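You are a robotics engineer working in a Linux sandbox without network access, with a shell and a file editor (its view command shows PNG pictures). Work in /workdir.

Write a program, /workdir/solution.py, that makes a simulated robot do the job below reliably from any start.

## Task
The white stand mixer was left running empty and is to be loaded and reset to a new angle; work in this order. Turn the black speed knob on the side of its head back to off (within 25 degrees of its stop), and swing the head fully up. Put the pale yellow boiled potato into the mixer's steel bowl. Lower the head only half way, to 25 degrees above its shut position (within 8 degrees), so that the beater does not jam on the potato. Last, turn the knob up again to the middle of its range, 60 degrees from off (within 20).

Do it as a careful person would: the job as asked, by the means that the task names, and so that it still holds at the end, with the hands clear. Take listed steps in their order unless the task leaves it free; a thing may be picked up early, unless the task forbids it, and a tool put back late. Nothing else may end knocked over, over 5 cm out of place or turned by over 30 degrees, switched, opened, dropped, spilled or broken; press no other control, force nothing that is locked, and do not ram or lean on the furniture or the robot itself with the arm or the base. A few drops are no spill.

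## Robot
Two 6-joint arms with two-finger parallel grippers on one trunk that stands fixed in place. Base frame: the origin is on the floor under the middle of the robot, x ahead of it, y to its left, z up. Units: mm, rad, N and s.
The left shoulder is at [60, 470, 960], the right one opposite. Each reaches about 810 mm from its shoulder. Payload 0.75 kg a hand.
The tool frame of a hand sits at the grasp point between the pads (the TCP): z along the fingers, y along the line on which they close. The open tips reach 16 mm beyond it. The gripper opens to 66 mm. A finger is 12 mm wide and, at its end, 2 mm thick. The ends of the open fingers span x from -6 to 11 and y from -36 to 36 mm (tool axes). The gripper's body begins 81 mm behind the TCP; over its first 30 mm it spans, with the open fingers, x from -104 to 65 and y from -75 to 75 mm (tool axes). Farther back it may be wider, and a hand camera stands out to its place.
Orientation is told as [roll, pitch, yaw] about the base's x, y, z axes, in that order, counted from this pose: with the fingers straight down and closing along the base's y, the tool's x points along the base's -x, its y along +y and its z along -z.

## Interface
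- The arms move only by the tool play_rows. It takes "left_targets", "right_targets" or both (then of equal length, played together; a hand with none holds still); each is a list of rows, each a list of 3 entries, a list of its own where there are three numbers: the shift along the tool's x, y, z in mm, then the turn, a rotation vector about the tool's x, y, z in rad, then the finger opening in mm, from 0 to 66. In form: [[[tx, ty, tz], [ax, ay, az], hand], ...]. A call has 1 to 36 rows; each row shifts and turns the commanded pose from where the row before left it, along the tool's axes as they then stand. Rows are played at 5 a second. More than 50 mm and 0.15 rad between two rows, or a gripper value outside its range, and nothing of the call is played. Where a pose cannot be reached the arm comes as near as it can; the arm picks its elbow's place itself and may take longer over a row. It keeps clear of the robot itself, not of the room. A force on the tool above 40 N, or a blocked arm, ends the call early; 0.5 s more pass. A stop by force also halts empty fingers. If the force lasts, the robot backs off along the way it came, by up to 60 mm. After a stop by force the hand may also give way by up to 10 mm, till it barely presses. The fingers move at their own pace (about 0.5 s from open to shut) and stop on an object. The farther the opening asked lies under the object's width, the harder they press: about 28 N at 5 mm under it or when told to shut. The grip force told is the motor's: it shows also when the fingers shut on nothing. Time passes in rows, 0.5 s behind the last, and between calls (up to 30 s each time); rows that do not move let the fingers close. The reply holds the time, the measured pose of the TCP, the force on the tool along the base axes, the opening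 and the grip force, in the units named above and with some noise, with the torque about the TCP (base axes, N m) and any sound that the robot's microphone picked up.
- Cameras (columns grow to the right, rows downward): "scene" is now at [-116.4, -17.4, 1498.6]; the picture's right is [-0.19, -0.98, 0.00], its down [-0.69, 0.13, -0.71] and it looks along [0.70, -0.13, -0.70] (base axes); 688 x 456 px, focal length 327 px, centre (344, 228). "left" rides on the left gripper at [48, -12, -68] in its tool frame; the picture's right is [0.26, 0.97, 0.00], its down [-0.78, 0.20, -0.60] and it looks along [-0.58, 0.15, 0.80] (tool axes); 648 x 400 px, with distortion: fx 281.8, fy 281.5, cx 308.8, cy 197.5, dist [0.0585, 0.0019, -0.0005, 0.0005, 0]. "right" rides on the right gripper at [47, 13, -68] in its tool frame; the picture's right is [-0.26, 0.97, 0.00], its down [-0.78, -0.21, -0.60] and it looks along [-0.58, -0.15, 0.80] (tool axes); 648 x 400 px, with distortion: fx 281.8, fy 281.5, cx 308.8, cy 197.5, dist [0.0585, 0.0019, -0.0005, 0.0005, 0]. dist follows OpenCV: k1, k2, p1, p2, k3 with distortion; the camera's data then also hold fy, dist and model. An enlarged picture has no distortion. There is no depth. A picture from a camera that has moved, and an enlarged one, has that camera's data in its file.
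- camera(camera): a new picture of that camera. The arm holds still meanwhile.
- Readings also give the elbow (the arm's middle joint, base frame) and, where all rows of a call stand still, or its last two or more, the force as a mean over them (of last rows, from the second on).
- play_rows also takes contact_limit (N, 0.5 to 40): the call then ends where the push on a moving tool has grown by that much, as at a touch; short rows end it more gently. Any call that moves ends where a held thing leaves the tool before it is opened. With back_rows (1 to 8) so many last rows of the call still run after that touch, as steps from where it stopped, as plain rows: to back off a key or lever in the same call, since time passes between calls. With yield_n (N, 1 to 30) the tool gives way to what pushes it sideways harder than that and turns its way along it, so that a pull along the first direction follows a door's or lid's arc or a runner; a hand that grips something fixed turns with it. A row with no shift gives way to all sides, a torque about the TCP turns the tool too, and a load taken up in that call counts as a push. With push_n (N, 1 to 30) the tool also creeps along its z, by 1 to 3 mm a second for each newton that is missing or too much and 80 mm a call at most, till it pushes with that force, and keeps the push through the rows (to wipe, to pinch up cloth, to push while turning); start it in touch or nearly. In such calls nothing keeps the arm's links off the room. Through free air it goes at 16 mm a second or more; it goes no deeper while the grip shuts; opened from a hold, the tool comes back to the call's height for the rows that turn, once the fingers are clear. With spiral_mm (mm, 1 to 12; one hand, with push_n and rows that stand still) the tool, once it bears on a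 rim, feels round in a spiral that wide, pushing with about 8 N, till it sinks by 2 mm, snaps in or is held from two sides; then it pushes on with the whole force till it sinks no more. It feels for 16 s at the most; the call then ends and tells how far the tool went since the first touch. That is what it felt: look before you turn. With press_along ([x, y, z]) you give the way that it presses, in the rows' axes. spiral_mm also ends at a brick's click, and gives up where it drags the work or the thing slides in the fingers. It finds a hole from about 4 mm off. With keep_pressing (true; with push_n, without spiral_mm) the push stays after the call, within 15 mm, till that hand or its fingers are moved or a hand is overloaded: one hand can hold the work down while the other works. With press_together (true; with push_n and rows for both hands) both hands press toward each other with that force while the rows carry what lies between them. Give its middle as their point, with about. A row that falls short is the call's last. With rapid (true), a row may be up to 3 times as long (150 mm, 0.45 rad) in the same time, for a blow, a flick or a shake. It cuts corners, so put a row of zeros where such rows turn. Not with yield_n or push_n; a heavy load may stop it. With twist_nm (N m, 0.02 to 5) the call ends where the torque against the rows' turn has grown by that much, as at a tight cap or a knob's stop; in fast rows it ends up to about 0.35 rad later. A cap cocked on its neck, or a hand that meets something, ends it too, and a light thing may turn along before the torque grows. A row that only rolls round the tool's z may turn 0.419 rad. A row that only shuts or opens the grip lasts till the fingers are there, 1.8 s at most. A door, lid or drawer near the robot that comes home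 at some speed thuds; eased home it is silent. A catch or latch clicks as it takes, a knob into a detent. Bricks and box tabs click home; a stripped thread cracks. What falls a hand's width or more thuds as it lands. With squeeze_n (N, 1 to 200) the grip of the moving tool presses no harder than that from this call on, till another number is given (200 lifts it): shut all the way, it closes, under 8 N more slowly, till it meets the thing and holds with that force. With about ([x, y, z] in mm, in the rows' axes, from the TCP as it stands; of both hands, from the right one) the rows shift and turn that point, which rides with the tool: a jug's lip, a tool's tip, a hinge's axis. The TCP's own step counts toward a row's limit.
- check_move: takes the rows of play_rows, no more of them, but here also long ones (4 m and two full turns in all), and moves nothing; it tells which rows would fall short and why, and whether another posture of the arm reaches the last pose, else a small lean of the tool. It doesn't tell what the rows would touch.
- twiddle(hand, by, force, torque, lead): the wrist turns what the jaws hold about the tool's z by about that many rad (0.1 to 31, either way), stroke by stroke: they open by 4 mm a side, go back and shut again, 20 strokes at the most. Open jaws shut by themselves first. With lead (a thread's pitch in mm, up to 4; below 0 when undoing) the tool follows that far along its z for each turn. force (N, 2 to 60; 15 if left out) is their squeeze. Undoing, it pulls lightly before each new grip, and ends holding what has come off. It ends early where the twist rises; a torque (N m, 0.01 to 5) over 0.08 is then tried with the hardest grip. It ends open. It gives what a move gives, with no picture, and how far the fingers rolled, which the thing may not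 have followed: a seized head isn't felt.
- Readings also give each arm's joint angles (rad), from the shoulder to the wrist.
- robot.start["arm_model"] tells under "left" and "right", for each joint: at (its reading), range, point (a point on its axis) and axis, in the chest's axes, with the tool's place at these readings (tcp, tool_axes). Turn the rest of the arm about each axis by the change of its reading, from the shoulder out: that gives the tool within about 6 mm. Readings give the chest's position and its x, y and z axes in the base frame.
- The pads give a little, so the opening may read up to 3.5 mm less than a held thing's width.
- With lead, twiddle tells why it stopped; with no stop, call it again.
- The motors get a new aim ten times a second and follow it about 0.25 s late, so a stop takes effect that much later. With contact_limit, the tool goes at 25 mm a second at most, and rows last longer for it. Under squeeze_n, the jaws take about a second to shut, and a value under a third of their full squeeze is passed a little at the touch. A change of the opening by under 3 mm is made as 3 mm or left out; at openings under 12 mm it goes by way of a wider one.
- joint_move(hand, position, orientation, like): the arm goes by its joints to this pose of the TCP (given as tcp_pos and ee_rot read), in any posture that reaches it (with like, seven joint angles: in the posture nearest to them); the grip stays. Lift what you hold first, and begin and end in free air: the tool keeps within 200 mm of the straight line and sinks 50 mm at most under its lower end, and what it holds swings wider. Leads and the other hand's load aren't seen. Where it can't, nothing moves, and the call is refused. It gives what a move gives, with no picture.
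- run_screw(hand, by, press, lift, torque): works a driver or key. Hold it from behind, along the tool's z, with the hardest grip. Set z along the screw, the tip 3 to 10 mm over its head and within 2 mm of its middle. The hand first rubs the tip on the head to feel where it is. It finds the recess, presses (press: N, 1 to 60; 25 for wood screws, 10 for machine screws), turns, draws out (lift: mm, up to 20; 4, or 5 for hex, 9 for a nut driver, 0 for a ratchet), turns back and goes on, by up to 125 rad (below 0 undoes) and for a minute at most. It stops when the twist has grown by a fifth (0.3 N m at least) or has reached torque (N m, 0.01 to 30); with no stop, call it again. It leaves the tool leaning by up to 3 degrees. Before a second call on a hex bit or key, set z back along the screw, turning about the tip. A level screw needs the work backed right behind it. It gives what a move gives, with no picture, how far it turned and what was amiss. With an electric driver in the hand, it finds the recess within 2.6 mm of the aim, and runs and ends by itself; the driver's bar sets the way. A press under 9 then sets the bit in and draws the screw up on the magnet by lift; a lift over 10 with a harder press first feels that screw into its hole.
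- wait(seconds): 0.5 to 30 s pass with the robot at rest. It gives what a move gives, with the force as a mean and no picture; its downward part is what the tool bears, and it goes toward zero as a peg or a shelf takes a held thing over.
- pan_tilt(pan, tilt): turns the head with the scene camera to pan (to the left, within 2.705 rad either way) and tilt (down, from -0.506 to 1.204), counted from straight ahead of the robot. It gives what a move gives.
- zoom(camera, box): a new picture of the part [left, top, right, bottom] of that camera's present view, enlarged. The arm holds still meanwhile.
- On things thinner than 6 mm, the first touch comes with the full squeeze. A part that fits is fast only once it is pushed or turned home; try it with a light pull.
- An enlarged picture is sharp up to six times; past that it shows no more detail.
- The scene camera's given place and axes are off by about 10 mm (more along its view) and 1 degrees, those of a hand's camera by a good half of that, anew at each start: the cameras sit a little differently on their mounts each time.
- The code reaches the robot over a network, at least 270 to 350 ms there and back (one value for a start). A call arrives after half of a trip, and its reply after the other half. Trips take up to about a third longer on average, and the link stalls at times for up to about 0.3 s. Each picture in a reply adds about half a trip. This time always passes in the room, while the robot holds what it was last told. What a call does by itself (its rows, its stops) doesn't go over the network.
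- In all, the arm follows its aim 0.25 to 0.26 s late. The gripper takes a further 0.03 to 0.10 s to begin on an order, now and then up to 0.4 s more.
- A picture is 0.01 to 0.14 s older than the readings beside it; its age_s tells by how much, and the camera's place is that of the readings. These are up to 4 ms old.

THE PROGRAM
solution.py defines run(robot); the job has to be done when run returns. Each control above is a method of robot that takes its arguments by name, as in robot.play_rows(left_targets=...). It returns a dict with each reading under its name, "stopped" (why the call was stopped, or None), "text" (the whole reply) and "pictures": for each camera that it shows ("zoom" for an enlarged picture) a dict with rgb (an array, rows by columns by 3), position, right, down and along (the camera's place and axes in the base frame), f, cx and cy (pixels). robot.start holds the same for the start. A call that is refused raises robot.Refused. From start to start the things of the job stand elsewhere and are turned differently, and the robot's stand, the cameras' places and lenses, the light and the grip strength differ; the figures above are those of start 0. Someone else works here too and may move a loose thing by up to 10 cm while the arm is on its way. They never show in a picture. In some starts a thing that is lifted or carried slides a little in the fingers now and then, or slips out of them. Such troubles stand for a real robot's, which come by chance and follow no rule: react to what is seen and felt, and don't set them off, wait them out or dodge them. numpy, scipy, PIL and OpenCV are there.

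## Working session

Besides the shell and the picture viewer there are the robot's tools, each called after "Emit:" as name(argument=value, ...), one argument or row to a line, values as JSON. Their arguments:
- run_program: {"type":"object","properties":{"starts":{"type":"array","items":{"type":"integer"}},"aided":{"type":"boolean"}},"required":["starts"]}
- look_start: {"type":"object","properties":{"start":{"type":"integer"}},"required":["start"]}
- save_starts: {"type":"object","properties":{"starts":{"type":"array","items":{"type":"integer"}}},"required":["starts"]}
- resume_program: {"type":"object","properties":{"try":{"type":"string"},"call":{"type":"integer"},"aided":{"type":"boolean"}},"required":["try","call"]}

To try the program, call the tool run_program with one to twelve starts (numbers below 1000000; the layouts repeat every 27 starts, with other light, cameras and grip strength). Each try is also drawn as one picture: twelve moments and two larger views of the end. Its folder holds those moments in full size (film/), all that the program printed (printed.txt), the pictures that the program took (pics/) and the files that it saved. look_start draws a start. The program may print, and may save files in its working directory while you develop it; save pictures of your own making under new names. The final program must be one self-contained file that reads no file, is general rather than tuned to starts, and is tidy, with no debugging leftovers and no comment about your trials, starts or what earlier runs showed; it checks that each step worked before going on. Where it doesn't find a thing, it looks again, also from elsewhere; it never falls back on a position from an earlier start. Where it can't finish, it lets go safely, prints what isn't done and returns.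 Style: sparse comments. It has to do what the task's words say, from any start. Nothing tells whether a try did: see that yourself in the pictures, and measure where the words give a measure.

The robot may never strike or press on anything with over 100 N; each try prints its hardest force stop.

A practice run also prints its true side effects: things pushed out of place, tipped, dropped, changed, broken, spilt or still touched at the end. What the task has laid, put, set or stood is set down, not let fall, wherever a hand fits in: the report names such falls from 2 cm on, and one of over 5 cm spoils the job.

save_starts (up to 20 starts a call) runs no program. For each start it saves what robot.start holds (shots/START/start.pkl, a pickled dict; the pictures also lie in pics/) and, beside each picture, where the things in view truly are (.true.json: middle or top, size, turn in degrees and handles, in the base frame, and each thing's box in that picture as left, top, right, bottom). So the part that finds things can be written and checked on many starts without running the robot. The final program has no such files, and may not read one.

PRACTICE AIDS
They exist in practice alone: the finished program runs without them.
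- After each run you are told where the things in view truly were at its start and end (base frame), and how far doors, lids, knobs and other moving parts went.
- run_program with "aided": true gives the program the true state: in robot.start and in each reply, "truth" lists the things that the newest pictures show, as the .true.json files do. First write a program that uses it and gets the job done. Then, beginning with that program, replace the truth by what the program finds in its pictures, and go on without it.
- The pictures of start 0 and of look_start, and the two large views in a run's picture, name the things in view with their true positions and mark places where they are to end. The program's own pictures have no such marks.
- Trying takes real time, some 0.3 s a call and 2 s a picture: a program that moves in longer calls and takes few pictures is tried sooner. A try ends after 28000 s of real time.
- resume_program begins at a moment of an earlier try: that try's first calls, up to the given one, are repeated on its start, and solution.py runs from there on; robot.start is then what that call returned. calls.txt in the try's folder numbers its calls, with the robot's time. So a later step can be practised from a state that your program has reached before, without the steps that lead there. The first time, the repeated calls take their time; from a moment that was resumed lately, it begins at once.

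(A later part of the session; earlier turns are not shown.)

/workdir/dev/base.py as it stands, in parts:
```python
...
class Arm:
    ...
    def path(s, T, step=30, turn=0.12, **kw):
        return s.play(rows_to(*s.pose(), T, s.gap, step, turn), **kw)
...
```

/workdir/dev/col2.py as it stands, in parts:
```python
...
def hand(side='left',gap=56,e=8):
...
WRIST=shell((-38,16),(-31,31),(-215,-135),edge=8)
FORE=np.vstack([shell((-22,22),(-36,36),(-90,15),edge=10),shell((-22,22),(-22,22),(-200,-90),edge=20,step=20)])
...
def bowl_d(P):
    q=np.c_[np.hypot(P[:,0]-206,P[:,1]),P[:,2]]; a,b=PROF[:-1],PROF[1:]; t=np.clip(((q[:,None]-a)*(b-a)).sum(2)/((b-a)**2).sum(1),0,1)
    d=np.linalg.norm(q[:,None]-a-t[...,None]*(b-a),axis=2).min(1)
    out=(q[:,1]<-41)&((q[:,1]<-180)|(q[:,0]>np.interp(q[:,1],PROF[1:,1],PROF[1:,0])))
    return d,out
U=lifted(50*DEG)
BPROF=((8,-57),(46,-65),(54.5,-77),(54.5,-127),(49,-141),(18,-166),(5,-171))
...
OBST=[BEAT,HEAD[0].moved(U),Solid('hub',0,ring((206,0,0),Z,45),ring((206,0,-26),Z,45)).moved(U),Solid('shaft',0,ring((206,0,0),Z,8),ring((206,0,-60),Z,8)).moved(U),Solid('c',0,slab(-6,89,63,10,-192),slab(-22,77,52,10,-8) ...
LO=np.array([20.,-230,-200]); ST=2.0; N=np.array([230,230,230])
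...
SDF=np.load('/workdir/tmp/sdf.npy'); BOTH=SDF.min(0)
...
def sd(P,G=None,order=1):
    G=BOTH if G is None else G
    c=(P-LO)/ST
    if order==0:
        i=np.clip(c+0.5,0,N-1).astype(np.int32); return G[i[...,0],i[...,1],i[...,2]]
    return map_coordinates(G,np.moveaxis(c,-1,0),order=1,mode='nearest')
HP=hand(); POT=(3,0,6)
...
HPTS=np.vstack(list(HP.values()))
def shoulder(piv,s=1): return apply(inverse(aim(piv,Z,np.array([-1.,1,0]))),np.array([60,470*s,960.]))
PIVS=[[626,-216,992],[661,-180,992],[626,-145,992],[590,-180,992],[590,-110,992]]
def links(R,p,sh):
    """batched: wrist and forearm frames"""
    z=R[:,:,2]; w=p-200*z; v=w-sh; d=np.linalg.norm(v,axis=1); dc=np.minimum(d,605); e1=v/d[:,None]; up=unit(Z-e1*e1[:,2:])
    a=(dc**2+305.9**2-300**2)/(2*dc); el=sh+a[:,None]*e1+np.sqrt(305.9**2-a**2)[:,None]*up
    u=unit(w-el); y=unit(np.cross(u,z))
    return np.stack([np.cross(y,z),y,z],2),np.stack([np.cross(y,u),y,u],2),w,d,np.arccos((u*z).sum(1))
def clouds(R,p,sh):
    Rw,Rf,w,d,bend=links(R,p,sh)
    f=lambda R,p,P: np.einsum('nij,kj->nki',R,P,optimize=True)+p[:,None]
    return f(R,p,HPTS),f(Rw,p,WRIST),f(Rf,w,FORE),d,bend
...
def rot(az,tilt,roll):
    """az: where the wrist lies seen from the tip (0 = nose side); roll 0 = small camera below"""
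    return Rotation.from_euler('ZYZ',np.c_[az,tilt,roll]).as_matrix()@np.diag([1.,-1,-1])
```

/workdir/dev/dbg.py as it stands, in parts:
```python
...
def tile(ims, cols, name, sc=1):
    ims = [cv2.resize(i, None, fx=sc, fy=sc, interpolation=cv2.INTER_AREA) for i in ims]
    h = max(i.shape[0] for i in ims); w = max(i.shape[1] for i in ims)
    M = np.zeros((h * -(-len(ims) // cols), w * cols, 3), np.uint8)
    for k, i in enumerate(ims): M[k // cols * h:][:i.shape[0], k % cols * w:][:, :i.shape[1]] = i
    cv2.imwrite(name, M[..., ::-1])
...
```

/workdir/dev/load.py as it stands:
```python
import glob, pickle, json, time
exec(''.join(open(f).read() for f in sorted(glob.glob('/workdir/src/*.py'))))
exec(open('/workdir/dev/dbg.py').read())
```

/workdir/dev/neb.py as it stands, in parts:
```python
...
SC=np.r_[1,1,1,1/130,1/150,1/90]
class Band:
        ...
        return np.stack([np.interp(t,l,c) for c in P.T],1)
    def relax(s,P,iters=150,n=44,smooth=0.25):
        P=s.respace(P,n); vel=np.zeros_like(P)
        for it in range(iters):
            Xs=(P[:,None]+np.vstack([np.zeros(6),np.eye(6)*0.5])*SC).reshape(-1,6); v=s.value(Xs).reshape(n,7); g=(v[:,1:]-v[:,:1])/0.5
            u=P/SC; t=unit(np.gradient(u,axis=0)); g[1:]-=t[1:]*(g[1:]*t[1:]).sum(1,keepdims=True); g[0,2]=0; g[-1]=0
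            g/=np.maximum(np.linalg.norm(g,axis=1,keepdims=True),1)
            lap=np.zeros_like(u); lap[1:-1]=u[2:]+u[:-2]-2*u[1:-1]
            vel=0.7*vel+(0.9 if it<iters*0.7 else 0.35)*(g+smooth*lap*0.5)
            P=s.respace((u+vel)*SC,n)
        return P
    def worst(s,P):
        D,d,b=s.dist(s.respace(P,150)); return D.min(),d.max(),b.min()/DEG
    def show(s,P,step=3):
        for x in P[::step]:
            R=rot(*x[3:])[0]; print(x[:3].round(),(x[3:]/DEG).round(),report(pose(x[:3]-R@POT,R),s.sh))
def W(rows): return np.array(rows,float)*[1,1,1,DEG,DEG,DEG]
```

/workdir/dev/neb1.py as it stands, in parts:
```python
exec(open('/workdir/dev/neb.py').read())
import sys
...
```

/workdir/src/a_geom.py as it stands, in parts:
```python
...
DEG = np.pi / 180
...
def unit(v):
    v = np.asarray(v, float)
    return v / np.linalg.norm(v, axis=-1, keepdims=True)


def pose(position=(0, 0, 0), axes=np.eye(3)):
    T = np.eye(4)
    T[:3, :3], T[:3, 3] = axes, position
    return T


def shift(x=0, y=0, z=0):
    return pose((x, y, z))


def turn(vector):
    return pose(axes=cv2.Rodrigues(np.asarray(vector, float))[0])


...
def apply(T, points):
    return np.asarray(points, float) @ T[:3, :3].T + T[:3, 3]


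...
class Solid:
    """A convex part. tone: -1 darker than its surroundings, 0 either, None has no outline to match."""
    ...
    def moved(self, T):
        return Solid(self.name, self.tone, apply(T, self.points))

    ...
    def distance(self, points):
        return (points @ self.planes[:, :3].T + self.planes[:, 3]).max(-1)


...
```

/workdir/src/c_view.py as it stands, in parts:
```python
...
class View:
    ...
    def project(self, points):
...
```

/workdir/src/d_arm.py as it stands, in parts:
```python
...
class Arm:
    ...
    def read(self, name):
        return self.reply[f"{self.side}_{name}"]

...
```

```bash
cd /workdir; python3 - <<'EOF'
s=open('dev/neb.py').read()
s=s.replace("vel=0.7*vel+(0.9 if it<iters*0.7 else 0.35)*(g+smooth*lap*0.5)","vel=0.85*vel+0.4*(1.02-it/iters)*(g+smooth*lap*0.5)")
s=s.replace("iters=150,n=44,smooth=0.25","iters=400,n=56,smooth=0.1")
open('dev/neb.py','w').write(s)
EOF
cat > dev/neb2.py <<'EOF'
exec(open('/workdir/dev/neb.py').read())
import sys
sh=shoulder(PIVS[0]); name=sys.argv[1]
b=Band(sh,bend=-2); Q=b.relax(np.load(f'/workdir/tmp/neb_{name}.npy')); print(np.round(b.worst(Q),1)); b.show(Q); np.save(f'/workdir/tmp/neb_{name}.npy',Q)
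EOF
export OMP_NUM_THREADS=1; time (python3 dev/neb2.py A_0 > tmp/p0.txt &  python3 dev/neb2.py B_0 > tmp/p1.txt; wait); cat tmp/p0.txt tmp/p1.txt
```

```text
[  3.3 593.6   0.7]
[ 164.   11. -146.] [-7. 42. 24.]  rail-bowl 11 d405-beat 17 cam-bowl 20 fing-bowl 13 wrist-bowl 16 wrist-beat 14 reach 594 bend 40
[ 160.   13. -137.] [-7. 45. 36.]  rail-bowl 12 d405-beat 14 cam-bowl 21 fing-bowl 13 wrist-bowl 16 wrist-beat 15 reach 590 bend 36
[ 157.   14. -126.] [-8. 48. 46.]  rail-bowl 14 d405-beat 15 cam-bowl 21 fing-bowl 13 wrist-bowl 17 wrist-beat 17 reach 585 bend 31
[ 154.   15. -112.] [-8. 52. 53.]  rail-bowl 14 d405-beat 17 cam-bowl 21 fing-bowl 14 wrist-bowl 18 wrist-beat 19 reach 578 bend 25
[151.  15. -97.] [-8. 58. 55.]  rail-bowl 15 rail-beat 16 motor-bowl 21 d405-beat 17 cam-bowl 22 fing-bowl 15 wrist-bowl 17 wrist-beat 22 reach 569 bend 16
[153.  17. -82.] [-8. 64. 52.]  rail-bowl 14 rail-beat 10 motor-bowl 14 d405-beat 13 cam-bowl 18 fing-bowl 18 wrist-bowl 13 reach 556 bend 7
[165.  17. -66.] [-8. 67. 50.]  rail-bowl 7 rail-beat 7 motor-bowl 6 d405-beat 7 arm-beat 21 cam-bowl 11 fing-beat 22 wrist-bowl 16 reach 541 bend 1
[168.  16. -53.] [-4. 72. 49.]  rail-bowl 5 rail-beat 7 motor-bowl 6 motor-beat 20 d405-beat 6 arm-beat 20 cam-bowl 7 fing-beat 17 wrist-bowl 5 reach 531 bend 8
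[169.  15. -39.] [-2. 78. 46.]  rail-bowl 5 rail-beat 8 motor-bowl 6 motor-beat 18 d405-beat 6 arm-beat 22 cam-bowl 7 fing-beat 10 wrist-bowl 7 reach 525 bend 16
[170.  16. -26.] [-1. 83. 40.]  rail-bowl 5 rail-beat 17 motor-bowl 7 motor-beat 18 d405-beat 6 cam-bowl 8 fing-beat 7 wrist-bowl 7 reach 521 bend 23
[173.  17. -14.] [-0. 87. 31.]  rail-bowl 7 motor-bowl 11 motor-beat 21 d405-beat 7 cam-bowl 9 fing-beat 10 wrist-bowl 9 reach 517 bend 28
[175.  21.   1.] [ 1. 89. 22.]  rail-bowl 10 rail-beat 17 motor-beat 19 d405-beat 11 cam-bowl 10 fing-beat 11 wrist-bowl 13 reach 517 bend 29
[182.  31.  11.] [ 3. 84. 25.]  rail-bowl 16 rail-beat 11 motor-beat 19 d405-beat 13 cam-bowl 7 fing-beat 11 reach 518 bend 25
[194.  44.   8.] [ 5. 80. 27.]  rail-bowl 16 d405-beat 19 cam-bowl 17 fing-beat 17 reach 517 bend 25
[205.  58.   4.] [ 7. 77. 23.]  rail-bowl 19 fing-beat 20 reach 517 bend 27
[210.  77.  10.] [ 9. 76. 21.]  reach 524 bend 30
[210.  97.  18.] [ 8. 77. 20.]  reach 531 bend 31
[204. 115.  24.] [ 6. 80. 22.]  reach 536 bend 30
[193. 127.  27.] [ 1. 83. 24.]  reach 540 bend 27
[ -1.2 594.3  33.8]
[ 164.   11. -146.] [-7. 42. 24.]  rail-bowl 11 d405-beat 17 cam-bowl 20 fing-bowl 13 wrist-bowl 16 wrist-beat 14 reach 594 bend 40
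[ 162.   16. -138.] [-10.  44.  35.]  rail-bowl 12 d405-beat 14 cam-bowl 19 fing-bowl 13 wrist-bowl 17 wrist-beat 16 reach 590 bend 37
[ 162.   22. -131.] [-14.  46.  45.]  rail-bowl 13 d405-beat 16 cam-bowl 17 fing-bowl 13 wrist-bowl 14 wrist-beat 15 reach 586 bend 34
[ 161.   26. -127.] [-22.  48.  49.]  rail-bowl 14 d405-beat 21 cam-bowl 22 fing-bowl 12 wrist-bowl 8 wrist-beat 9 fore-bowl 17 fore-beat 19 reach 589 bend 36
[ 158.   28. -117.] [-30.  50.  50.]  rail-bowl 11 d405-beat 20 fing-bowl 13 wrist-bowl 8 wrist-beat 10 fore-bowl 19 fore-beat 19 reach 594 bend 41
[ 157.   32. -101.] [-34.  54.  50.]  rail-bowl 11 rail-beat 18 d405-beat 14 arm-beat 22 fing-bowl 13 wrist-bowl 10 wrist-beat 12 reach 594 bend 41
[154.  35. -87.] [-36.  60.  47.]  rail-bowl 10 rail-beat 10 motor-beat 21 d405-beat 11 arm-beat 18 fing-bowl 12 wrist-bowl 9 wrist-beat 16 fore-bowl 21 reach 592 bend 40
[159.  32. -73.] [-36.  65.  43.]  rail-bowl 7 rail-beat 6 motor-bowl 18 motor-beat 22 d405-beat 8 arm-beat 16 fing-bowl 19 wrist-bowl 6 reach 580 bend 36
[167.  25. -60.] [-36.  69.  39.]  rail-bowl -1 rail-beat 4 motor-bowl 11 motor-beat 20 d405-beat 3 arm-beat 14 fing-beat 19 wrist-bowl 5 reach 567 bend 35
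[173.  10. -52.] [-37.  69.  32.]  rail-bowl -1 rail-beat 5 motor-bowl 13 motor-beat 21 d405-beat 5 arm-beat 18 cam-bowl 21 fing-bowl 22 fing-beat 16 wrist-bowl 18 reach 565 bend 38
[177.  -3. -41.] [-39.  68.  24.]  rail-bowl 1 rail-beat 5 motor-bowl 21 motor-beat 18 d405-beat 3 arm-beat 19 cam-bowl 12 fing-bowl 10 fing-beat 11 reach 567 bend 41
[181. -14. -31.] [-41.  65.  17.]  rail-bowl 17 rail-beat 4 motor-beat 17 d405-beat 4 arm-beat 22 cam-bowl 2 fing-bowl 11 fing-beat 6 reach 574 bend 46
[193. -25. -25.] [-43.  62.  13.]  rail-beat 13 d405-beat 10 cam-bowl 6 fing-bowl 7 fing-beat 6 reach 574 bend 50
[204. -38. -21.] [-45.  61.   6.]  d405-beat 21 cam-bowl 20 fing-bowl 16 fing-beat 17 reach 571 bend 54
[216. -49. -11.] [-45.  62.  -0.]  reach 563 bend 55
[223. -64.  -1.] [-44.  65.  -1.]  reach 552 bend 53
[227. -81.   9.] [-42.  67.  -0.]  reach 547 bend 54
[ 228. -102.   15.] [-41.  69.   0.]  reach 547 bend 55
[ 230. -123.   15.] [-40.  70.   0.]  reach 548 bend 56
real	0m15.146s
user	0m26.991s
sys	0m1.890s
```

```bash
cd /workdir; cat > dev/neb3.py <<'EOF'
exec(open('/workdir/dev/neb.py').read())
import sys
sh=shoulder(PIVS[0],-1); HP=hand('right'); HPTS=np.vstack(list(HP.values())); k=int(sys.argv[1])
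def guess(az,sg,az2,r2):
    rows=[]
    for rad,z,t,r,f in ((45,-146,40,25,0),(48,-130,44,45,0),(50,-110,50,58,0),(48,-80,56,55,.2),(35,-53,60,50,.5),(20,-22,60,None,.8),(0,0,60,None,1),(-60,15,60,None,1),(-130,20,60,None,1)):
        a=az+(az2-az)*f; rows.append((206-rad*np.cos(a*DEG),-rad*np.sin(a*DEG),z,a,t,sg*(r if r is not None else 50+(r2-50)*f)))
    return W(rows)
for az in (60,90,120,150):
  for az2 in (80,125):
   for r2 in (20,80):
    sg=(1,-1)[k]
    b=Band(sh,bend=15); Q=b.relax(guess(az,sg,az2,r2),iters=250); print(az,sg,az2,r2,np.round(b.worst(Q),1),flush=True); np.save(f'/workdir/tmp/nebR_{az}_{sg}_{az2}_{r2}.npy',Q)
EOF
export OMP_NUM_THREADS=1; time (python3 dev/neb3.py 0 > tmp/p0.txt &  python3 dev/neb3.py 1 > tmp/p1.txt; wait); paste tmp/p0.txt tmp/p1.txt
```

```text
60 1 80 20 [ -1.1 508.9  15.7]	60 -1 80 20 [ -1.2 514.7  15.4]
60 1 80 80 [ -1.2 508.9  16.1]	60 -1 80 80 [ -1.2 514.7  15.1]
60 1 125 20 [ -1.2 508.9  16. ]	60 -1 125 20 [ -1.3 514.7  16.1]
60 1 125 80 [ -1.2 508.9  16. ]	60 -1 125 80 [ -1.2 514.7  15.6]
90 1 80 20 [ -1.4 496.   15.7]	90 -1 80 20 [ -1.2 496.5  15.4]
90 1 80 80 [ -1.3 496.   16.1]	90 -1 80 80 [ -1.3 496.5  15.1]
90 1 125 20 [ -1.2 496.   16.4]	90 -1 125 20 [ -1.1 496.5  15.9]
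90 1 125 80 [ -0.9 496.   16.4]	90 -1 125 80 [ -1.2 496.5  15.9]
120 1 80 20 [ -1.1 519.1  15.7]	120 -1 80 20 [ -1.2 510.6  15.4]
120 1 80 80 [ -1.  519.1  15.2]	120 -1 80 80 [ -1.4 510.6  15.1]
120 1 125 20 [ -0.8 519.1  35.8]	120 -1 125 20 [ -1.  510.6  33. ]
120 1 125 80 [ -1.2 519.1  35.2]	120 -1 125 80 [ -1.2 510.6  33.7]
150 1 80 20 [ -1.3 549.6  15.7]	150 -1 80 20 [ -1.2 539.8  15.4]
150 1 80 80 [ -0.9 549.6  16.1]	150 -1 80 80 [ -1.2 539.8  15.1]
150 1 125 20 [ -1.1 549.6  41. ]	150 -1 125 20 [ -1.1 539.8  37.8]
150 1 125 80 [ -1.2 549.7  47.4]	150 -1 125 80 [ -1.2 539.8  40.4]
real	2m14.890s
user	4m13.446s
sys	0m13.857s
```

```bash
cd /workdir; cat >> dev/neb.py <<'EOF'
if not os.path.exists('/workdir/tmp/hole.npy'):
    g=np.stack(np.meshgrid(np.arange(N[1]),np.arange(N[2]),indexing='ij'),-1).reshape(-1,2); H=np.zeros(N,np.float32)
    for i in range(N[0]):
        P=LO+ST*np.c_[np.full(len(g),i),g]; d,out=bowl_d(P); r=np.hypot(P[:,0]-206,P[:,1])
        top=np.where(r>98,P[:,2]+41+0.5*(r-98),d)
        H[i]=np.where(out,np.maximum(-d,np.where(r>98,top,-1e3)),np.minimum(d,top)).reshape(N[1:])
    np.save('/workdir/tmp/hole.npy',H)
HOLE=np.load('/workdir/tmp/hole.npy')
def plan(sh,P,bend=15,beat=None,iters=200):
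    beat=SDF[1] if beat is None else beat
    b=Band(sh,bend=bend,grid=np.minimum(HOLE,beat),tau=3); Q=b.relax(P,iters=iters,n=44)
    b=Band(sh,bend=bend,grid=np.minimum(SDF[0],beat),tau=1.5); return b,b.relax(Q,iters=iters)
EOF
python3 -c "exec(open('/workdir/dev/neb.py').read())"; sed -i 's/b=Band(sh,bend=15); Q=b.relax(guess(az,sg,az2,r2),iters=250)/b,Q=plan(sh,guess(az,sg,az2,r2),bend=-2,iters=150)/' dev/neb3.py
export OMP_NUM_THREADS=1; time (python3 dev/neb3.py 0 > tmp/p0.txt &  python3 dev/neb3.py 1 > tmp/p1.txt; wait); paste tmp/p0.txt tmp/p1.txt
```

```text
60 1 80 20 [ -1.3 509.4  12.6]	60 -1 80 20 [ -1.3 515.5  14. ]
60 1 80 80 [ -0.8 509.4   5.8]	60 -1 80 80 [ -0.8 515.5  11.9]
60 1 125 20 [ -0.7 509.4   5. ]	60 -1 125 20 [ -1.2 515.5   0.3]
60 1 125 80 [  0.7 509.4   6.1]	60 -1 125 80 [ -1.  515.5   0.5]
90 1 80 20 [ -0.9 496.8   1.3]	90 -1 80 20 [ -1.2 497.1   6.7]
90 1 80 80 [ -0.7 496.8   0.1]	90 -1 80 80 [ -1.3 497.1   3. ]
90 1 125 20 [  0.4 496.8  14.1]	90 -1 125 20 [ -0.9 497.1  12.6]
90 1 125 80 [  0.1 496.8  14.2]	90 -1 125 80 [ -1.1 497.1  13.2]
120 1 80 20 [ -1.  519.8   0.8]	120 -1 80 20 [ -0.9 510.4   3.4]
120 1 80 80 [ -0.5 519.8   0.7]	120 -1 80 80 [ -1.3 510.4   0.6]
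120 1 125 20 [ -0.7 519.8  36.2]	120 -1 125 20 [ -1.1 510.4  33.4]
120 1 125 80 [  0.4 519.8  35.1]	120 -1 125 80 [ -1.  510.4  32.4]
150 1 80 20 [ -0.5 549.3   0.6]	150 -1 80 20 [ -1.2 538.5   2.4]
150 1 80 80 [ -0.5 549.3   0.8]	150 -1 80 80 [ -0.9 538.5   0.8]
150 1 125 20 [ -1.3 549.3  41.3]	150 -1 125 20 [ -1.1 538.5  39.1]
150 1 125 80 [ -0.4 549.3  44.1]	150 -1 125 80 [ -1.2 538.5  36.4]
real	2m43.146s
user	4m51.951s
sys	0m28.199s
```

```bash
cd /workdir; cat > dev/q2.py <<'EOF'
exec(open('/workdir/dev/neb.py').read())
sh=shoulder(PIVS[0],-1); HP=hand('right'); HPTS=np.vstack(list(HP.values()))
for n in ('120_1_125_80','120_-1_125_20'):
    print(n); Band(sh).show(np.load(f'/workdir/tmp/nebR_{n}.npy'),4)
EOF
python3 dev/q2.py
```

```text
120_1_125_80
[ 219.  -38. -146.] [121.  37.  32.]  rail-bowl 13 d405-beat 16 fing-bowl 14 wrist-bowl 14 wrist-beat 15 fore-bowl 20 fore-beat 14 reach 520 bend 40
[ 220.  -43. -134.] [121.  40.  49.]  rail-bowl 14 d405-beat 16 fing-bowl 14 wrist-bowl 16 wrist-beat 18 fore-beat 16 reach 517 bend 39
[ 222.  -48. -115.] [120.  45.  61.]  rail-bowl 16 d405-beat 16 fing-bowl 15 wrist-bowl 18 fore-beat 22 reach 509 bend 36
[217. -50. -93.] [122.  53.  62.]  rail-bowl 14 rail-beat 12 motor-bowl 21 d405-beat 12 arm-beat 21 cam-bowl 16 fing-bowl 17 wrist-bowl 12 reach 501 bend 36
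[214. -46. -72.] [123.  61.  59.]  rail-bowl 10 rail-beat 9 motor-bowl 15 d405-beat 10 arm-beat 22 cam-bowl 10 wrist-bowl 9 reach 489 bend 39
[212. -44. -52.] [123.  70.  55.]  rail-bowl 10 rail-beat 11 motor-bowl 12 d405-beat 9 cam-bowl 10 fing-beat 20 wrist-bowl 10 reach 478 bend 43
[208. -42. -29.] [123.  75.  49.]  rail-bowl 8 rail-beat 10 motor-bowl 21 d405-beat 7 cam-bowl 8 fing-beat 10 wrist-bowl 19 reach 474 bend 47
[194. -30. -13.] [124.  69.  45.]  rail-bowl 3 rail-beat 11 motor-beat 18 d405-beat 4 cam-bowl 5 fing-beat 4 wrist-beat 15 reach 480 bend 46
[179.  -9. -12.] [124.  65.  38.]  rail-bowl 13 rail-beat 16 d405-beat 15 cam-bowl 14 cam-beat 19 fing-bowl 20 fing-beat 14 wrist-beat 14 reach 470 bend 47
[176.  12. -13.] [120.  58.  37.]  rail-beat 14 d405-beat 18 fing-bowl 13 fing-beat 14 reach 456 bend 42
[178.  35.  -9.] [119.  58.  49.]  rail-beat 14 fing-bowl 14 fing-beat 15 reach 433 bend 40
[175.  53.   3.] [118.  60.  62.]  rail-beat 21 fing-bowl 20 fing-beat 22 reach 414 bend 41
[165.  69.  15.] [120.  62.  74.]  reach 407 bend 46
[146.  89.  21.] [123.  61.  79.]  reach 409 bend 53
120_-1_125_20
[ 231.  -32. -146.] [120.  38. -28.]  rail-bowl 12 d405-beat 16 cam-bowl 21 fing-bowl 14 wrist-bowl 14 wrist-beat 14 fore-bowl 18 fore-beat 14 reach 510 bend 36
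[ 234.  -38. -132.] [119.  41. -41.]  rail-bowl 14 d405-beat 16 fing-bowl 15 wrist-bowl 15 wrist-beat 17 fore-bowl 22 fore-beat 16 reach 506 bend 34
[ 237.  -40. -113.] [120.  46. -51.]  rail-bowl 15 d405-beat 17 fing-bowl 15 wrist-bowl 18 wrist-beat 22 fore-beat 21 reach 501 bend 33
[243. -36. -95.] [122.  53. -52.]  rail-bowl 15 rail-beat 11 motor-bowl 21 d405-beat 14 cam-bowl 16 fing-bowl 18 wrist-bowl 13 reach 486 bend 33
[239. -28. -74.] [121.  60. -49.]  rail-bowl 8 rail-beat 7 motor-bowl 16 d405-beat 9 cam-bowl 9 wrist-bowl 6 reach 467 bend 34
[238. -27. -57.] [121.  68. -47.]  rail-bowl 6 rail-beat 8 motor-bowl 12 d405-beat 7 cam-bowl 7 fing-beat 17 wrist-bowl 7 reach 455 bend 38
[226. -22. -40.] [122.  68. -40.]  rail-bowl 1 rail-beat 4 d405-beat 3 arm-beat 21 cam-bowl 8 fing-beat 6 reach 456 bend 40
[220.  -4. -29.] [121.  64. -33.]  rail-bowl 1 rail-beat 12 d405-beat 3 arm-beat 20 cam-bowl 5 fing-bowl 19 fing-beat 4 reach 447 bend 38
[216.  19. -22.] [119.  64. -28.]  rail-bowl 17 d405-beat 14 cam-bowl 15 fing-bowl 15 fing-beat 16 reach 424 bend 38
[224.  30.  -9.] [117.  65. -16.]  reach 410 bend 35
[211.  50.  -7.] [118.  62.  -9.]  reach 401 bend 37
[189.  65.   3.] [119.  63. -11.]  reach 397 bend 41
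[168.  78.  14.] [121.  63. -15.]  reach 400 bend 47
[147.  94.  19.] [123.  62. -18.]  reach 406 bend 53
```

```bash
cd /workdir; cat >> dev/neb.py <<'EOF'
def grow(b,x0,thr,rng,iters=300,verbose=True):
    G=BOTH if b.grid is None else b.grid
    def ev(x):
        R=rot(x[:,3],x[:,4],x[:,5]); c=x[:,:3]; p=c-R@POT
        A,B,F,d,bend=clouds(R,p,b.sh)
        m=np.minimum(sd(np.concatenate([A,B,F],1),G,0).min(1),sd(c,G,0)-22)
        return np.where((d>b.reach)|(bend<b.bend*DEG),-9,m)
    X_=x0[None].copy(); par=[-1]; M=ev(X_); cells={}; tries=np.zeros(1)
    prog=lambda x: np.minimum(x[:,2],20)+np.where(x[:,2]>-10,np.hypot(x[:,0]-206,x[:,1])*0.6,0)
    crowd={}; ck=[None]
    for it in range(iters):
        f=prog(X_)+1.5*np.minimum(M,thr+8)-1.5*tries+rng.gumbel(size=len(X_))*4-0.25*np.array([crowd.get(c,0) for c in ck])
        k=np.argsort(-f)[:25]; tries[k]+=1
        for i in k: crowd[ck[i]]=crowd.get(ck[i],0)+1
        k=np.repeat(k,14)
        st=unit(rng.normal(size=(len(k),6)))*rng.uniform(3,8,(len(k),1))
        x=X_[k]+st*SC; m=ev(x); new=[]
        for i in np.argsort(-m):
            if m[i]<thr: break
            key=tuple(np.floor(x[i]/SC/7).astype(int))
            if key not in cells or cells[key]<m[i]-1: cells[key]=m[i]; new.append(i); ck.append(tuple(np.floor(x[i]/SC/25).astype(int)))
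        X_=np.vstack([X_,x[new]]); M=np.r_[M,m[new]]; par+=list(k[new]); tries=np.r_[tries,np.zeros(len(new))]
        done=(X_[:,2]>-10)&(np.hypot(X_[:,0]-206,X_[:,1])>125)&(M>18)
        if done.any():
            i=np.flatnonzero(done)[0]; P=[]
            while i>=0: P.append(X_[i]); i=par[i]
            return np.array(P[::-1])
    i=prog(X_).argmax()
    if verbose: print(' stuck',thr,X_[i,:3].round(),(X_[i,3:]/DEG).round(),len(X_),flush=True)
EOF
cat > dev/neb4.py <<'EOF'
exec(open('/workdir/dev/neb.py').read())
import sys
sh=shoulder(PIVS[0],-1); HP=hand('right'); HPTS=np.vstack(list(HP.values())); k=int(sys.argv[1]); rng=np.random.default_rng(k)
for n in (('120_1_125_80','150_1_125_80'),('120_-1_125_20','60_-1_80_80'))[k]:
    P0=np.load(f'/workdir/tmp/nebR_{n}.npy'); b=Band(sh,bend=15,tau=1.5)
    for thr in (9,7,5):
        P=grow(b,P0[8],thr,rng)
        if P is not None:
            Q=b.relax(np.vstack([P0[:8],P]),iters=250,n=64); print(n,thr,np.round(b.worst(Q),1)); b.show(Q,4); np.save(f'/workdir/tmp/nebR2_{n}.npy',Q); break
EOF
export OMP_NUM_THREADS=1; time (python3 dev/neb4.py 0 > tmp/p0.txt &  python3 dev/neb4.py 1 > tmp/p1.txt; wait); cat tmp/p0.txt tmp/p1.txt | cut -c1-170
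```

```text
 stuck 9 [218. -44. -79.] [122.  58.  58.] 9072
120_1_125_80 7 [  8.9 520.6  35.9]
[ 217.  -38. -146.] [121.  37.  36.]  rail-bowl 13 d405-beat 17 cam-bowl 21 fing-bowl 14 wrist-bowl 14 wrist-beat 15 fore-bowl 20 fore-beat 14 reach 521 bend 40
[ 219.  -44. -131.] [121.  41.  52.]  rail-bowl 15 d405-beat 16 fing-bowl 14 wrist-bowl 16 wrist-beat 19 fore-beat 17 reach 516 bend 38
[ 223.  -48. -110.] [121.  47.  62.]  rail-bowl 16 d405-beat 16 fing-bowl 15 wrist-bowl 18 reach 508 bend 36
[217. -49. -88.] [124.  54.  62.]  rail-bowl 13 rail-beat 11 motor-bowl 20 d405-beat 12 arm-beat 20 cam-bowl 14 fing-bowl 19 wrist-bowl 11 reach 502 bend 39
[215. -45. -67.] [125.  63.  58.]  rail-bowl 10 rail-beat 10 motor-bowl 14 d405-beat 10 cam-bowl 10 wrist-bowl 9 reach 490 bend 42
[214. -44. -46.] [126.  72.  54.]  rail-bowl 10 rail-beat 12 motor-bowl 12 d405-beat 9 cam-bowl 10 fing-beat 16 wrist-bowl 10 reach 481 bend 47
[209. -44. -25.] [124.  80.  46.]  rail-bowl 11 rail-beat 17 motor-bowl 15 d405-beat 11 cam-bowl 12 fing-beat 13 wrist-bowl 12 wrist-beat 19 reach 475 bend 51
[201. -43.  -7.] [121.  86.  35.]  rail-bowl 14 motor-bowl 19 d405-beat 13 cam-bowl 14 fing-beat 17 wrist-bowl 13 wrist-beat 18 reach 465 bend 54
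[189. -44.   8.] [114.  89.  27.]  rail-bowl 20 d405-beat 16 cam-bowl 16 fing-beat 19 wrist-bowl 16 reach 451 bend 50
[175. -47.  19.] [103.  91.  32.]  d405-beat 15 cam-bowl 13 fing-beat 15 wrist-bowl 14 reach 438 bend 45
[158. -44.  31.] [96. 92. 43.]  rail-beat 17 d405-beat 17 cam-bowl 11 fing-beat 13 reach 431 bend 42
[143. -30.  31.] [88. 93. 52.]  rail-bowl 20 rail-beat 16 cam-bowl 17 fing-beat 19 reach 413 bend 44
[127. -18.  37.] [78. 96. 48.]  rail-bowl 20 d405-beat 21 cam-bowl 22 reach 403 bend 47
[111.  -4.  37.] [74. 93. 36.]  rail-bowl 21 reach 395 bend 45
[113.  21.  34.] [75. 91. 24.]  reach 370 bend 45
[109.  43.  31.] [77. 94. 12.]  reach 346 bend 52
 stuck 9 [223. -45. -76.] [135.  59.  59.] 8656
 stuck 7 [ 72. -10.  21.] [62. 93. 21.] 20347
 stuck 5 [81. -7. 33.] [ 74. 107.  28.] 24249
 stuck 9 [245. -45. -86.] [128.  58. -46.] 11830
 stuck 7 [267. -18. -74.] [146.  62. -52.] 12064
120_-1_125_20 5 [  5.5 515.2  35.2]
[ 231.  -32. -146.] [120.  38. -28.]  rail-bowl 12 d405-beat 16 cam-bowl 21 fing-bowl 14 wrist-bowl 14 wrist-beat 14 fore-bowl 18 fore-beat 14 reach 511 bend 37
[ 234.  -36. -135.] [120.  41. -40.]  rail-bowl 14 d405-beat 16 fing-bowl 15 wrist-bowl 15 wrist-beat 17 fore-bowl 21 fore-beat 15 reach 508 bend 35
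[ 239.  -37. -120.] [123.  44. -50.]  rail-bowl 15 d405-beat 18 cam-bowl 22 fing-bowl 15 wrist-bowl 18 wrist-beat 20 fore-beat 18 reach 506 bend 37
[ 245.  -33. -110.] [131.  46. -55.]  rail-bowl 16 rail-beat 19 d405-beat 18 cam-bowl 21 fing-bowl 16 wrist-bowl 21 reach 512 bend 43
[ 251.  -26. -102.] [138.  50. -54.]  rail-bowl 16 rail-beat 15 d405-beat 16 cam-bowl 18 fing-bowl 16 wrist-bowl 16 reach 515 bend 50
[250. -19. -85.] [139.  56. -51.]  rail-bowl 13 rail-beat 9 motor-bowl 19 d405-beat 11 cam-bowl 12 fing-bowl 21 wrist-bowl 9 reach 504 bend 52
[246. -15. -69.] [139.  62. -49.]  rail-bowl 7 rail-beat 7 motor-bowl 14 d405-beat 9 cam-bowl 8 fing-beat 21 wrist-bowl 7 reach 495 bend 55
[245. -15. -53.] [140.  70. -47.]  rail-bowl 6 rail-beat 8 motor-bowl 11 d405-beat 7 cam-bowl 7 fing-beat 16 wrist-bowl 7 reach 491 bend 59
[245. -14. -37.] [140.  76. -44.]  rail-bowl 6 rail-beat 10 motor-bowl 13 d405-beat 8 cam-bowl 8 fing-beat 9 wrist-bowl 8 reach 488 bend 62
[244. -11. -24.] [141.  81. -34.]  rail-bowl 7 rail-beat 22 motor-bowl 14 d405-beat 7 cam-bowl 9 fing-beat 9 wrist-bowl 8 wrist-beat 21 reach 484 bend 66
[244.  -8. -10.] [140.  85. -23.]  rail-bowl 10 d405-beat 10 cam-bowl 11 fing-beat 10 wrist-bowl 11 reach 479 bend 68
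[253.  -3.   5.] [137.  85. -23.]  rail-bowl 20 rail-beat 18 d405-beat 11 cam-bowl 7 fing-beat 10 wrist-bowl 19 reach 461 bend 63
[257.  14.   7.] [134.  81. -31.]  rail-bowl 15 d405-beat 15 cam-bowl 12 fing-beat 16 reach 441 bend 59
[273.  25.  12.] [133.  86. -32.]  rail-bowl 17 d405-beat 18 cam-bowl 19 fing-beat 21 reach 421 bend 61
[290.  26.  16.] [130.  91. -30.]  rail-bowl 20 d405-beat 19 cam-bowl 22 fing-beat 20 reach 404 bend 62
[312.  30.  20.] [129.  92. -27.]  reach 395 bend 60
 stuck 9 [174. -56. -85.] [ 62.  59. -44.] 7867
 stuck 7 [167. -51. -79.] [ 57.  61. -43.] 10525
 stuck 5 [197. -41. -70.] [ 56.  64. -47.] 13346
real	0m48.656s
user	1m19.420s
sys	0m12.658s
```

```bash
cd /workdir; cat >> dev/neb.py <<'EOF'
def flat_beater(phi):
    f=f'/workdir/tmp/beat{phi}.npy'
    if not os.path.exists(f):
        B=Solid('b',0,np.array([(s*r,y,z) for r,z in BPROF for s in (1,-1) for y in (-4,4)],float)).moved(U@shift(206)@turn(phi*DEG*Z))
        g=np.stack(np.meshgrid(np.arange(N[1]),np.arange(N[2]),indexing='ij'),-1).reshape(-1,2); D=np.zeros(N,np.float32)
        for i in range(N[0]):
            P=LO+ST*np.c_[np.full(len(g),i),g]; D[i]=np.min([o.distance(P) for o in [B]+OBST[1:]],0).reshape(N[1:])
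        e=distance_transform_edt(D>0)*ST-1.2; np.save(f,np.where(D>0,np.maximum(D,e),D).astype(np.float16))
    return np.load(f).astype(np.float32)
EOF
cat > dev/neb5.py <<'EOF'
exec(open('/workdir/dev/neb.py').read())
import sys
sh=shoulder(PIVS[0]); k=int(sys.argv[1]); rng=np.random.default_rng(k)
for phi in ((0,60,120),(30,90,150))[k]:
    G=np.minimum(SDF[0],flat_beater(phi))
    for n in ('A_0','Am_0'):
        P0=np.load(f'/workdir/tmp/neb_{n}.npy'); b=Band(sh,bend=17,tau=1.5,grid=G); j=int(np.argmax(P0[:,2]>-125))
        for thr in (9,6):
            P=grow(b,P0[j],thr,rng,iters=220,verbose=False)
            if P is not None:
                Q=b.relax(np.vstack([P0[:j],P]),iters=200,n=64); i=np.argmax(Q[:,2]>-55); print(phi,n,thr,np.round(b.worst(Q),1),Q[i,:3].round(),(Q[i,3:]/DEG).round(),flush=True); np.save(f'/workdir/tmp/nebL_{phi}_{n}.npy',Q); break
        else: print(phi,n,'none',flush=True)
EOF
export OMP_NUM_THREADS=1; time (python3 dev/neb5.py 0 > tmp/p0.txt &  python3 dev/neb5.py 1 > tmp/p1.txt; wait); cat tmp/p0.txt tmp/p1.txt | cut -c1-170
```

```text
0 A_0 none
0 Am_0 none
60 A_0 none
60 Am_0 none
120 A_0 9 [  9.3 593.8  17.8] [170. -43. -53.] [  4.  58. 141.]
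120 Am_0 9 [  9.5 595.7  24.1] [152.  14. -52.] [-26.  67. -77.]
30 A_0 none
30 Am_0 6 [  6.9 593.1  18.3] [175. -40. -53.] [ 28.  67. -39.]
90 A_0 6 [  8.6 594.7  18.2] [148.   9. -52.] [-27.  65.  95.]
90 Am_0 none
150 A_0 6 [  6.1 593.9  27.5] [168.  41. -53.] [-36.  68.  27.]
150 Am_0 9 [ 10.  596.6  25.8] [149.  13. -52.] [-27.  67. -77.]
real	2m18.492s
user	3m28.633s
sys	0m43.826s
```

```bash
cd /workdir; cat > dev/t7.py <<'EOF'
exec(open('/workdir/dev/col2.py').read())
log=pickle.load(open('runs/006_start0/log.pkl','rb')); ims=[]
HP=hand('left',48,e=3); HPTS=np.vstack(list(HP.values()))
for name,T,pic,q in log:
    v=View(pic); im=cv2.resize((255*(v.rgb/255.)**0.6).astype(np.uint8),None,fx=2,fy=2,interpolation=cv2.INTER_CUBIC)
    Rw,Rf,w,d,bend=links(T[None,:3,:3],T[None,:3,3],np.array([60,470,960.]))
    parts=[apply(T,P) for k,P in HP.items() if k!='fing']+[apply(pose(T[:3,3],Rw[0]),WRIST),apply(pose(w[0],Rf[0]),FORE[FORE[:,2]>-91])]
    tips=v.project(apply(T,[(4,24,16),(4,-24,16)])).mean(0)
    seen={'fromX':(417,455),'fromY':(424,460),'from-X':(418,452)}[name]; off=np.array(seen)/1.2-tips; print(off,q)
    for P in parts:
        h=cv2.convexHull(((v.project(P)+off)*2).astype(np.int32)); cv2.polylines(im,[h],True,(0,255,0),1)
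    ims.append(im[40:820,380:1080])
tile(ims,3,'tmp/m.png',0.9)
EOF
python3 dev/t7.py
```

```text
[ 7.5  -9.48] [0.14 0.13 0.   1.45 0.37 1.99 0.78]
[ 6.9  -4.57] [0.14 0.13 0.   1.44 0.38 1.99 2.34]
[ 7.2  -9.76] [ 0.14  0.13  0.    1.44  0.37  1.99 -2.36]
```

View /workdir/tmp/m.png

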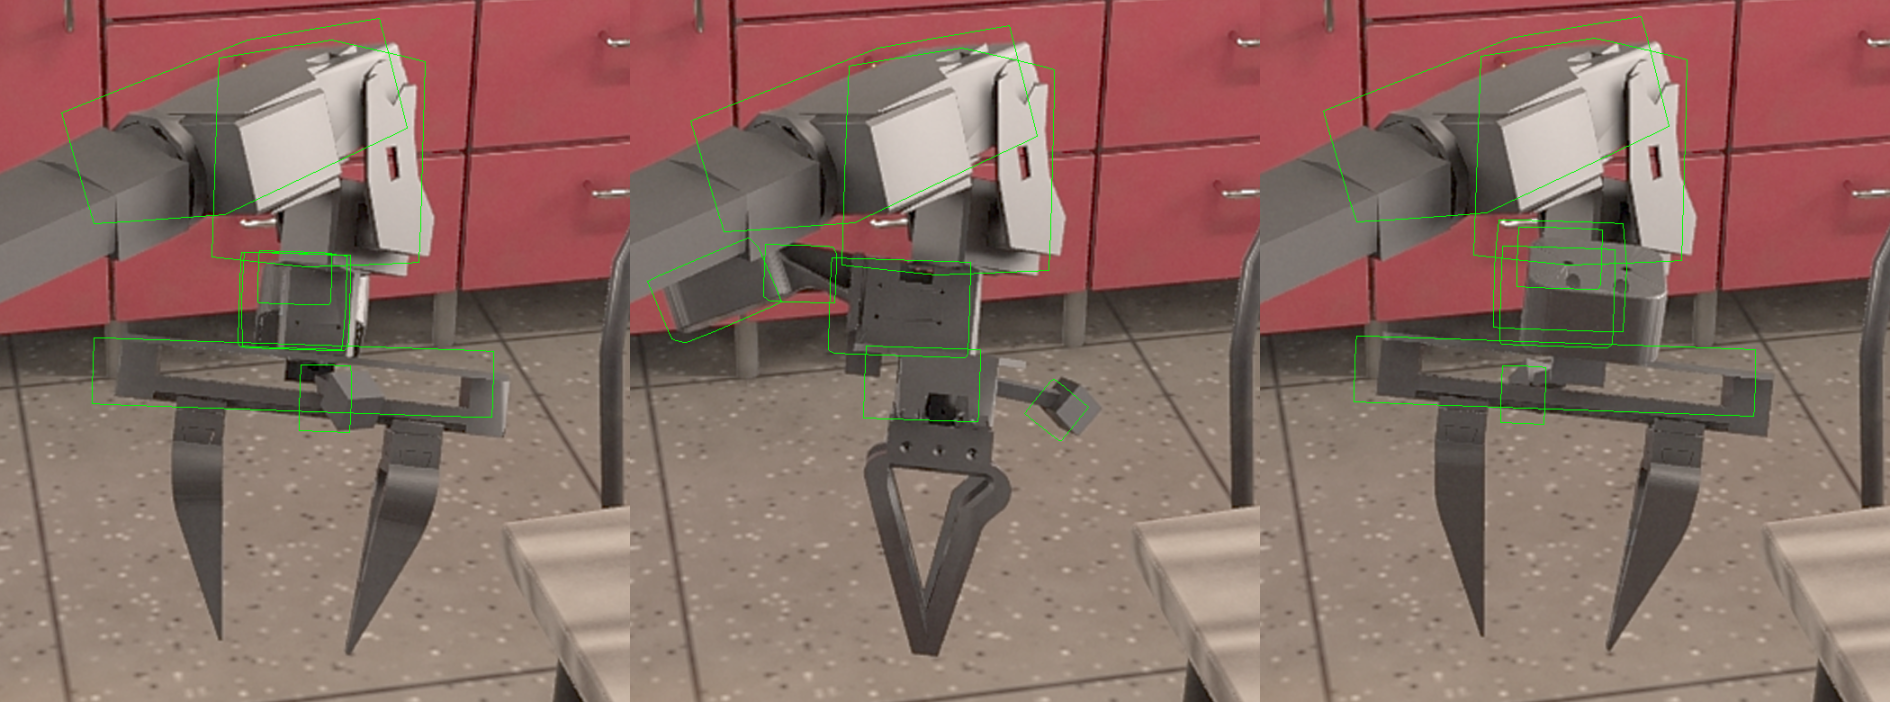

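```bash
cd /workdir; cat > dev/neb6.py <<'EOF'
exec(open('/workdir/dev/neb.py').read())
import sys
HP=hand('right',50); HPTS=np.vstack(list(HP.values())); k=int(sys.argv[1])
P0=np.load('/workdir/tmp/nebR2_120_1_125_80.npy')[:42]; P0[0,2]=-152
end=W([[(140,-10,40,97,90,40),(135,50,45,95,88,35),(135,130,50,95,85,30)],[(150,-20,35,105,90,30),(140,40,45,110,85,25),(130,130,50,110,80,20)]][k])
sh=shoulder(PIVS[0],-1)
b=Band(sh,bend=28,tau=1.5,grid=np.minimum(SDF[0],SDF[1]+1.5))
Q=b.relax(np.vstack([P0,end]),iters=500,n=70,smooth=0.3); Q=b.relax(Q,iters=300,n=70,smooth=0.3); b.show(Q,4); np.save(f'/workdir/tmp/final{k}.npy',Q)
for p in PIVS: print(np.round(Band(shoulder(p,-1)).worst(Q),1))
EOF
export OMP_NUM_THREADS=1; time (python3 dev/neb6.py 0 > tmp/p0.txt &  python3 dev/neb6.py 1 > tmp/p1.txt; wait); cat tmp/p0.txt tmp/p1.txt | cut -c1-170
```

```text
[ 214.  -35. -152.] [122.  34.  35.]  rail-bowl 11 d405-beat 22 cam-bowl 18 fing-bowl 13 wrist-bowl 14 wrist-beat 12 fore-bowl 21 fore-beat 12 reach 524 bend 42
[ 216.  -42. -138.] [120.  38.  46.]  rail-bowl 14 d405-beat 16 cam-bowl 21 fing-bowl 15 wrist-bowl 16 wrist-beat 15 fore-beat 14 reach 519 bend 39
[ 218.  -48. -124.] [118.  43.  56.]  rail-bowl 16 d405-beat 15 fing-bowl 16 wrist-bowl 17 wrist-beat 20 fore-beat 17 reach 511 bend 35
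[ 218.  -51. -107.] [115.  48.  62.]  rail-bowl 17 rail-beat 20 d405-beat 15 arm-beat 22 fing-bowl 17 wrist-bowl 18 reach 500 bend 30
[211. -51. -88.] [115.  54.  62.]  rail-bowl 14 rail-beat 11 motor-bowl 21 d405-beat 11 arm-beat 19 cam-bowl 15 fing-bowl 20 wrist-bowl 13 reach 489 bend 29
[207. -47. -70.] [114.  61.  59.]  rail-bowl 11 rail-beat 8 motor-bowl 16 d405-beat 9 arm-beat 20 cam-bowl 11 wrist-bowl 10 reach 474 bend 30
[205. -45. -54.] [113.  68.  56.]  rail-bowl 10 rail-beat 9 motor-bowl 13 d405-beat 8 cam-bowl 10 fing-beat 21 wrist-bowl 9 reach 460 bend 33
[203. -43. -37.] [112.  75.  52.]  rail-bowl 10 rail-beat 10 motor-bowl 14 d405-beat 8 cam-bowl 10 fing-beat 14 wrist-bowl 11 reach 450 bend 37
[197. -43. -21.] [110.  81.  45.]  rail-bowl 11 rail-beat 18 motor-bowl 17 d405-beat 9 cam-bowl 12 fing-beat 13 wrist-bowl 11 reach 443 bend 40
[191. -40.  -6.] [106.  84.  35.]  rail-bowl 14 d405-beat 11 cam-bowl 14 fing-beat 13 wrist-bowl 15 reach 434 bend 41
[180. -34.   9.] [103.  81.  29.]  rail-bowl 18 rail-beat 21 d405-beat 11 cam-bowl 11 fing-beat 11 reach 430 bend 34
[169. -16.  12.] [101.  76.  32.]  rail-beat 14 cam-bowl 14 fing-beat 17 reach 421 bend 29
[162.   7.  10.] [99. 76. 31.]  rail-bowl 20 rail-beat 19 cam-bowl 20 reach 396 bend 29
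[152.  30.  17.] [97. 77. 29.]  reach 377 bend 30
[145.  53.  24.] [96. 79. 29.]  reach 354 bend 34
[141.  76.  32.] [95. 81. 29.]  reach 332 bend 37
[138. 100.  40.] [95. 83. 30.]  reach 310 bend 40
[136. 124.  48.] [95. 85. 30.]  reach 290 bend 44
[  7.  524.2  29.2]
[  7.  573.7  25.1]
[  6.7 570.3  21.3]
[  7.  520.3  24.2]
[  5.6 570.5  17.9]
[ 214.  -35. -152.] [122.  34.  35.]  rail-bowl 11 d405-beat 22 cam-bowl 18 fing-bowl 13 wrist-bowl 14 wrist-beat 12 fore-bowl 21 fore-beat 12 reach 524 bend 42
[ 216.  -43. -138.] [120.  38.  46.]  rail-bowl 14 d405-beat 16 cam-bowl 21 fing-bowl 15 wrist-bowl 16 wrist-beat 15 fore-beat 14 reach 519 bend 39
[ 218.  -48. -124.] [118.  43.  56.]  rail-bowl 16 d405-beat 15 fing-bowl 16 wrist-bowl 17 wrist-beat 20 fore-beat 17 reach 511 bend 35
[ 218.  -51. -106.] [115.  48.  62.]  rail-bowl 17 rail-beat 20 d405-beat 15 arm-beat 22 fing-bowl 17 wrist-bowl 18 reach 500 bend 30
[211. -51. -88.] [115.  55.  62.]  rail-bowl 14 rail-beat 11 motor-bowl 21 d405-beat 11 arm-beat 19 cam-bowl 15 fing-bowl 20 wrist-bowl 13 reach 489 bend 29
[207. -47. -70.] [114.  61.  59.]  rail-bowl 11 rail-beat 8 motor-bowl 16 d405-beat 9 arm-beat 20 cam-bowl 11 wrist-bowl 10 reach 474 bend 30
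[205. -45. -54.] [113.  69.  56.]  rail-bowl 10 rail-beat 9 motor-bowl 13 d405-beat 8 cam-bowl 10 fing-beat 21 wrist-bowl 9 reach 460 bend 33
[203. -43. -36.] [112.  75.  52.]  rail-bowl 10 rail-beat 10 motor-bowl 14 d405-beat 8 cam-bowl 10 fing-beat 14 wrist-bowl 11 reach 450 bend 37
[197. -43. -20.] [110.  81.  44.]  rail-bowl 11 rail-beat 18 motor-bowl 17 d405-beat 9 cam-bowl 12 fing-beat 12 wrist-bowl 11 reach 443 bend 40
[191. -40.  -5.] [106.  84.  35.]  rail-bowl 14 d405-beat 11 cam-bowl 14 fing-beat 13 wrist-bowl 15 reach 434 bend 41
[180. -32.   9.] [103.  80.  29.]  rail-bowl 19 rail-beat 21 d405-beat 11 cam-bowl 11 fing-beat 11 reach 431 bend 33
[169. -14.  11.] [102.  75.  31.]  rail-beat 14 cam-bowl 15 fing-beat 17 reach 421 bend 29
[163.  10.   9.] [100.  75.  30.]  rail-beat 20 cam-bowl 21 reach 396 bend 30
[154.  33.  15.] [100.  75.  27.]  reach 379 bend 31
[147.  55.  22.] [102.  77.  25.]  reach 363 bend 36
[141.  78.  31.] [104.  78.  24.]  reach 349 bend 41
[136. 101.  39.] [107.  79.  22.]  reach 338 bend 47
[131. 124.  48.] [109.  80.  20.]  reach 329 bend 52
[  7.1 524.2  29.2]
[  7.1 573.7  25.3]
[  6.7 570.3  21.2]
[  7.1 520.3  24.2]
[  5.6 570.5  17.6]
real	0m33.351s
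user	1m2.424s
sys	0m3.451s
```

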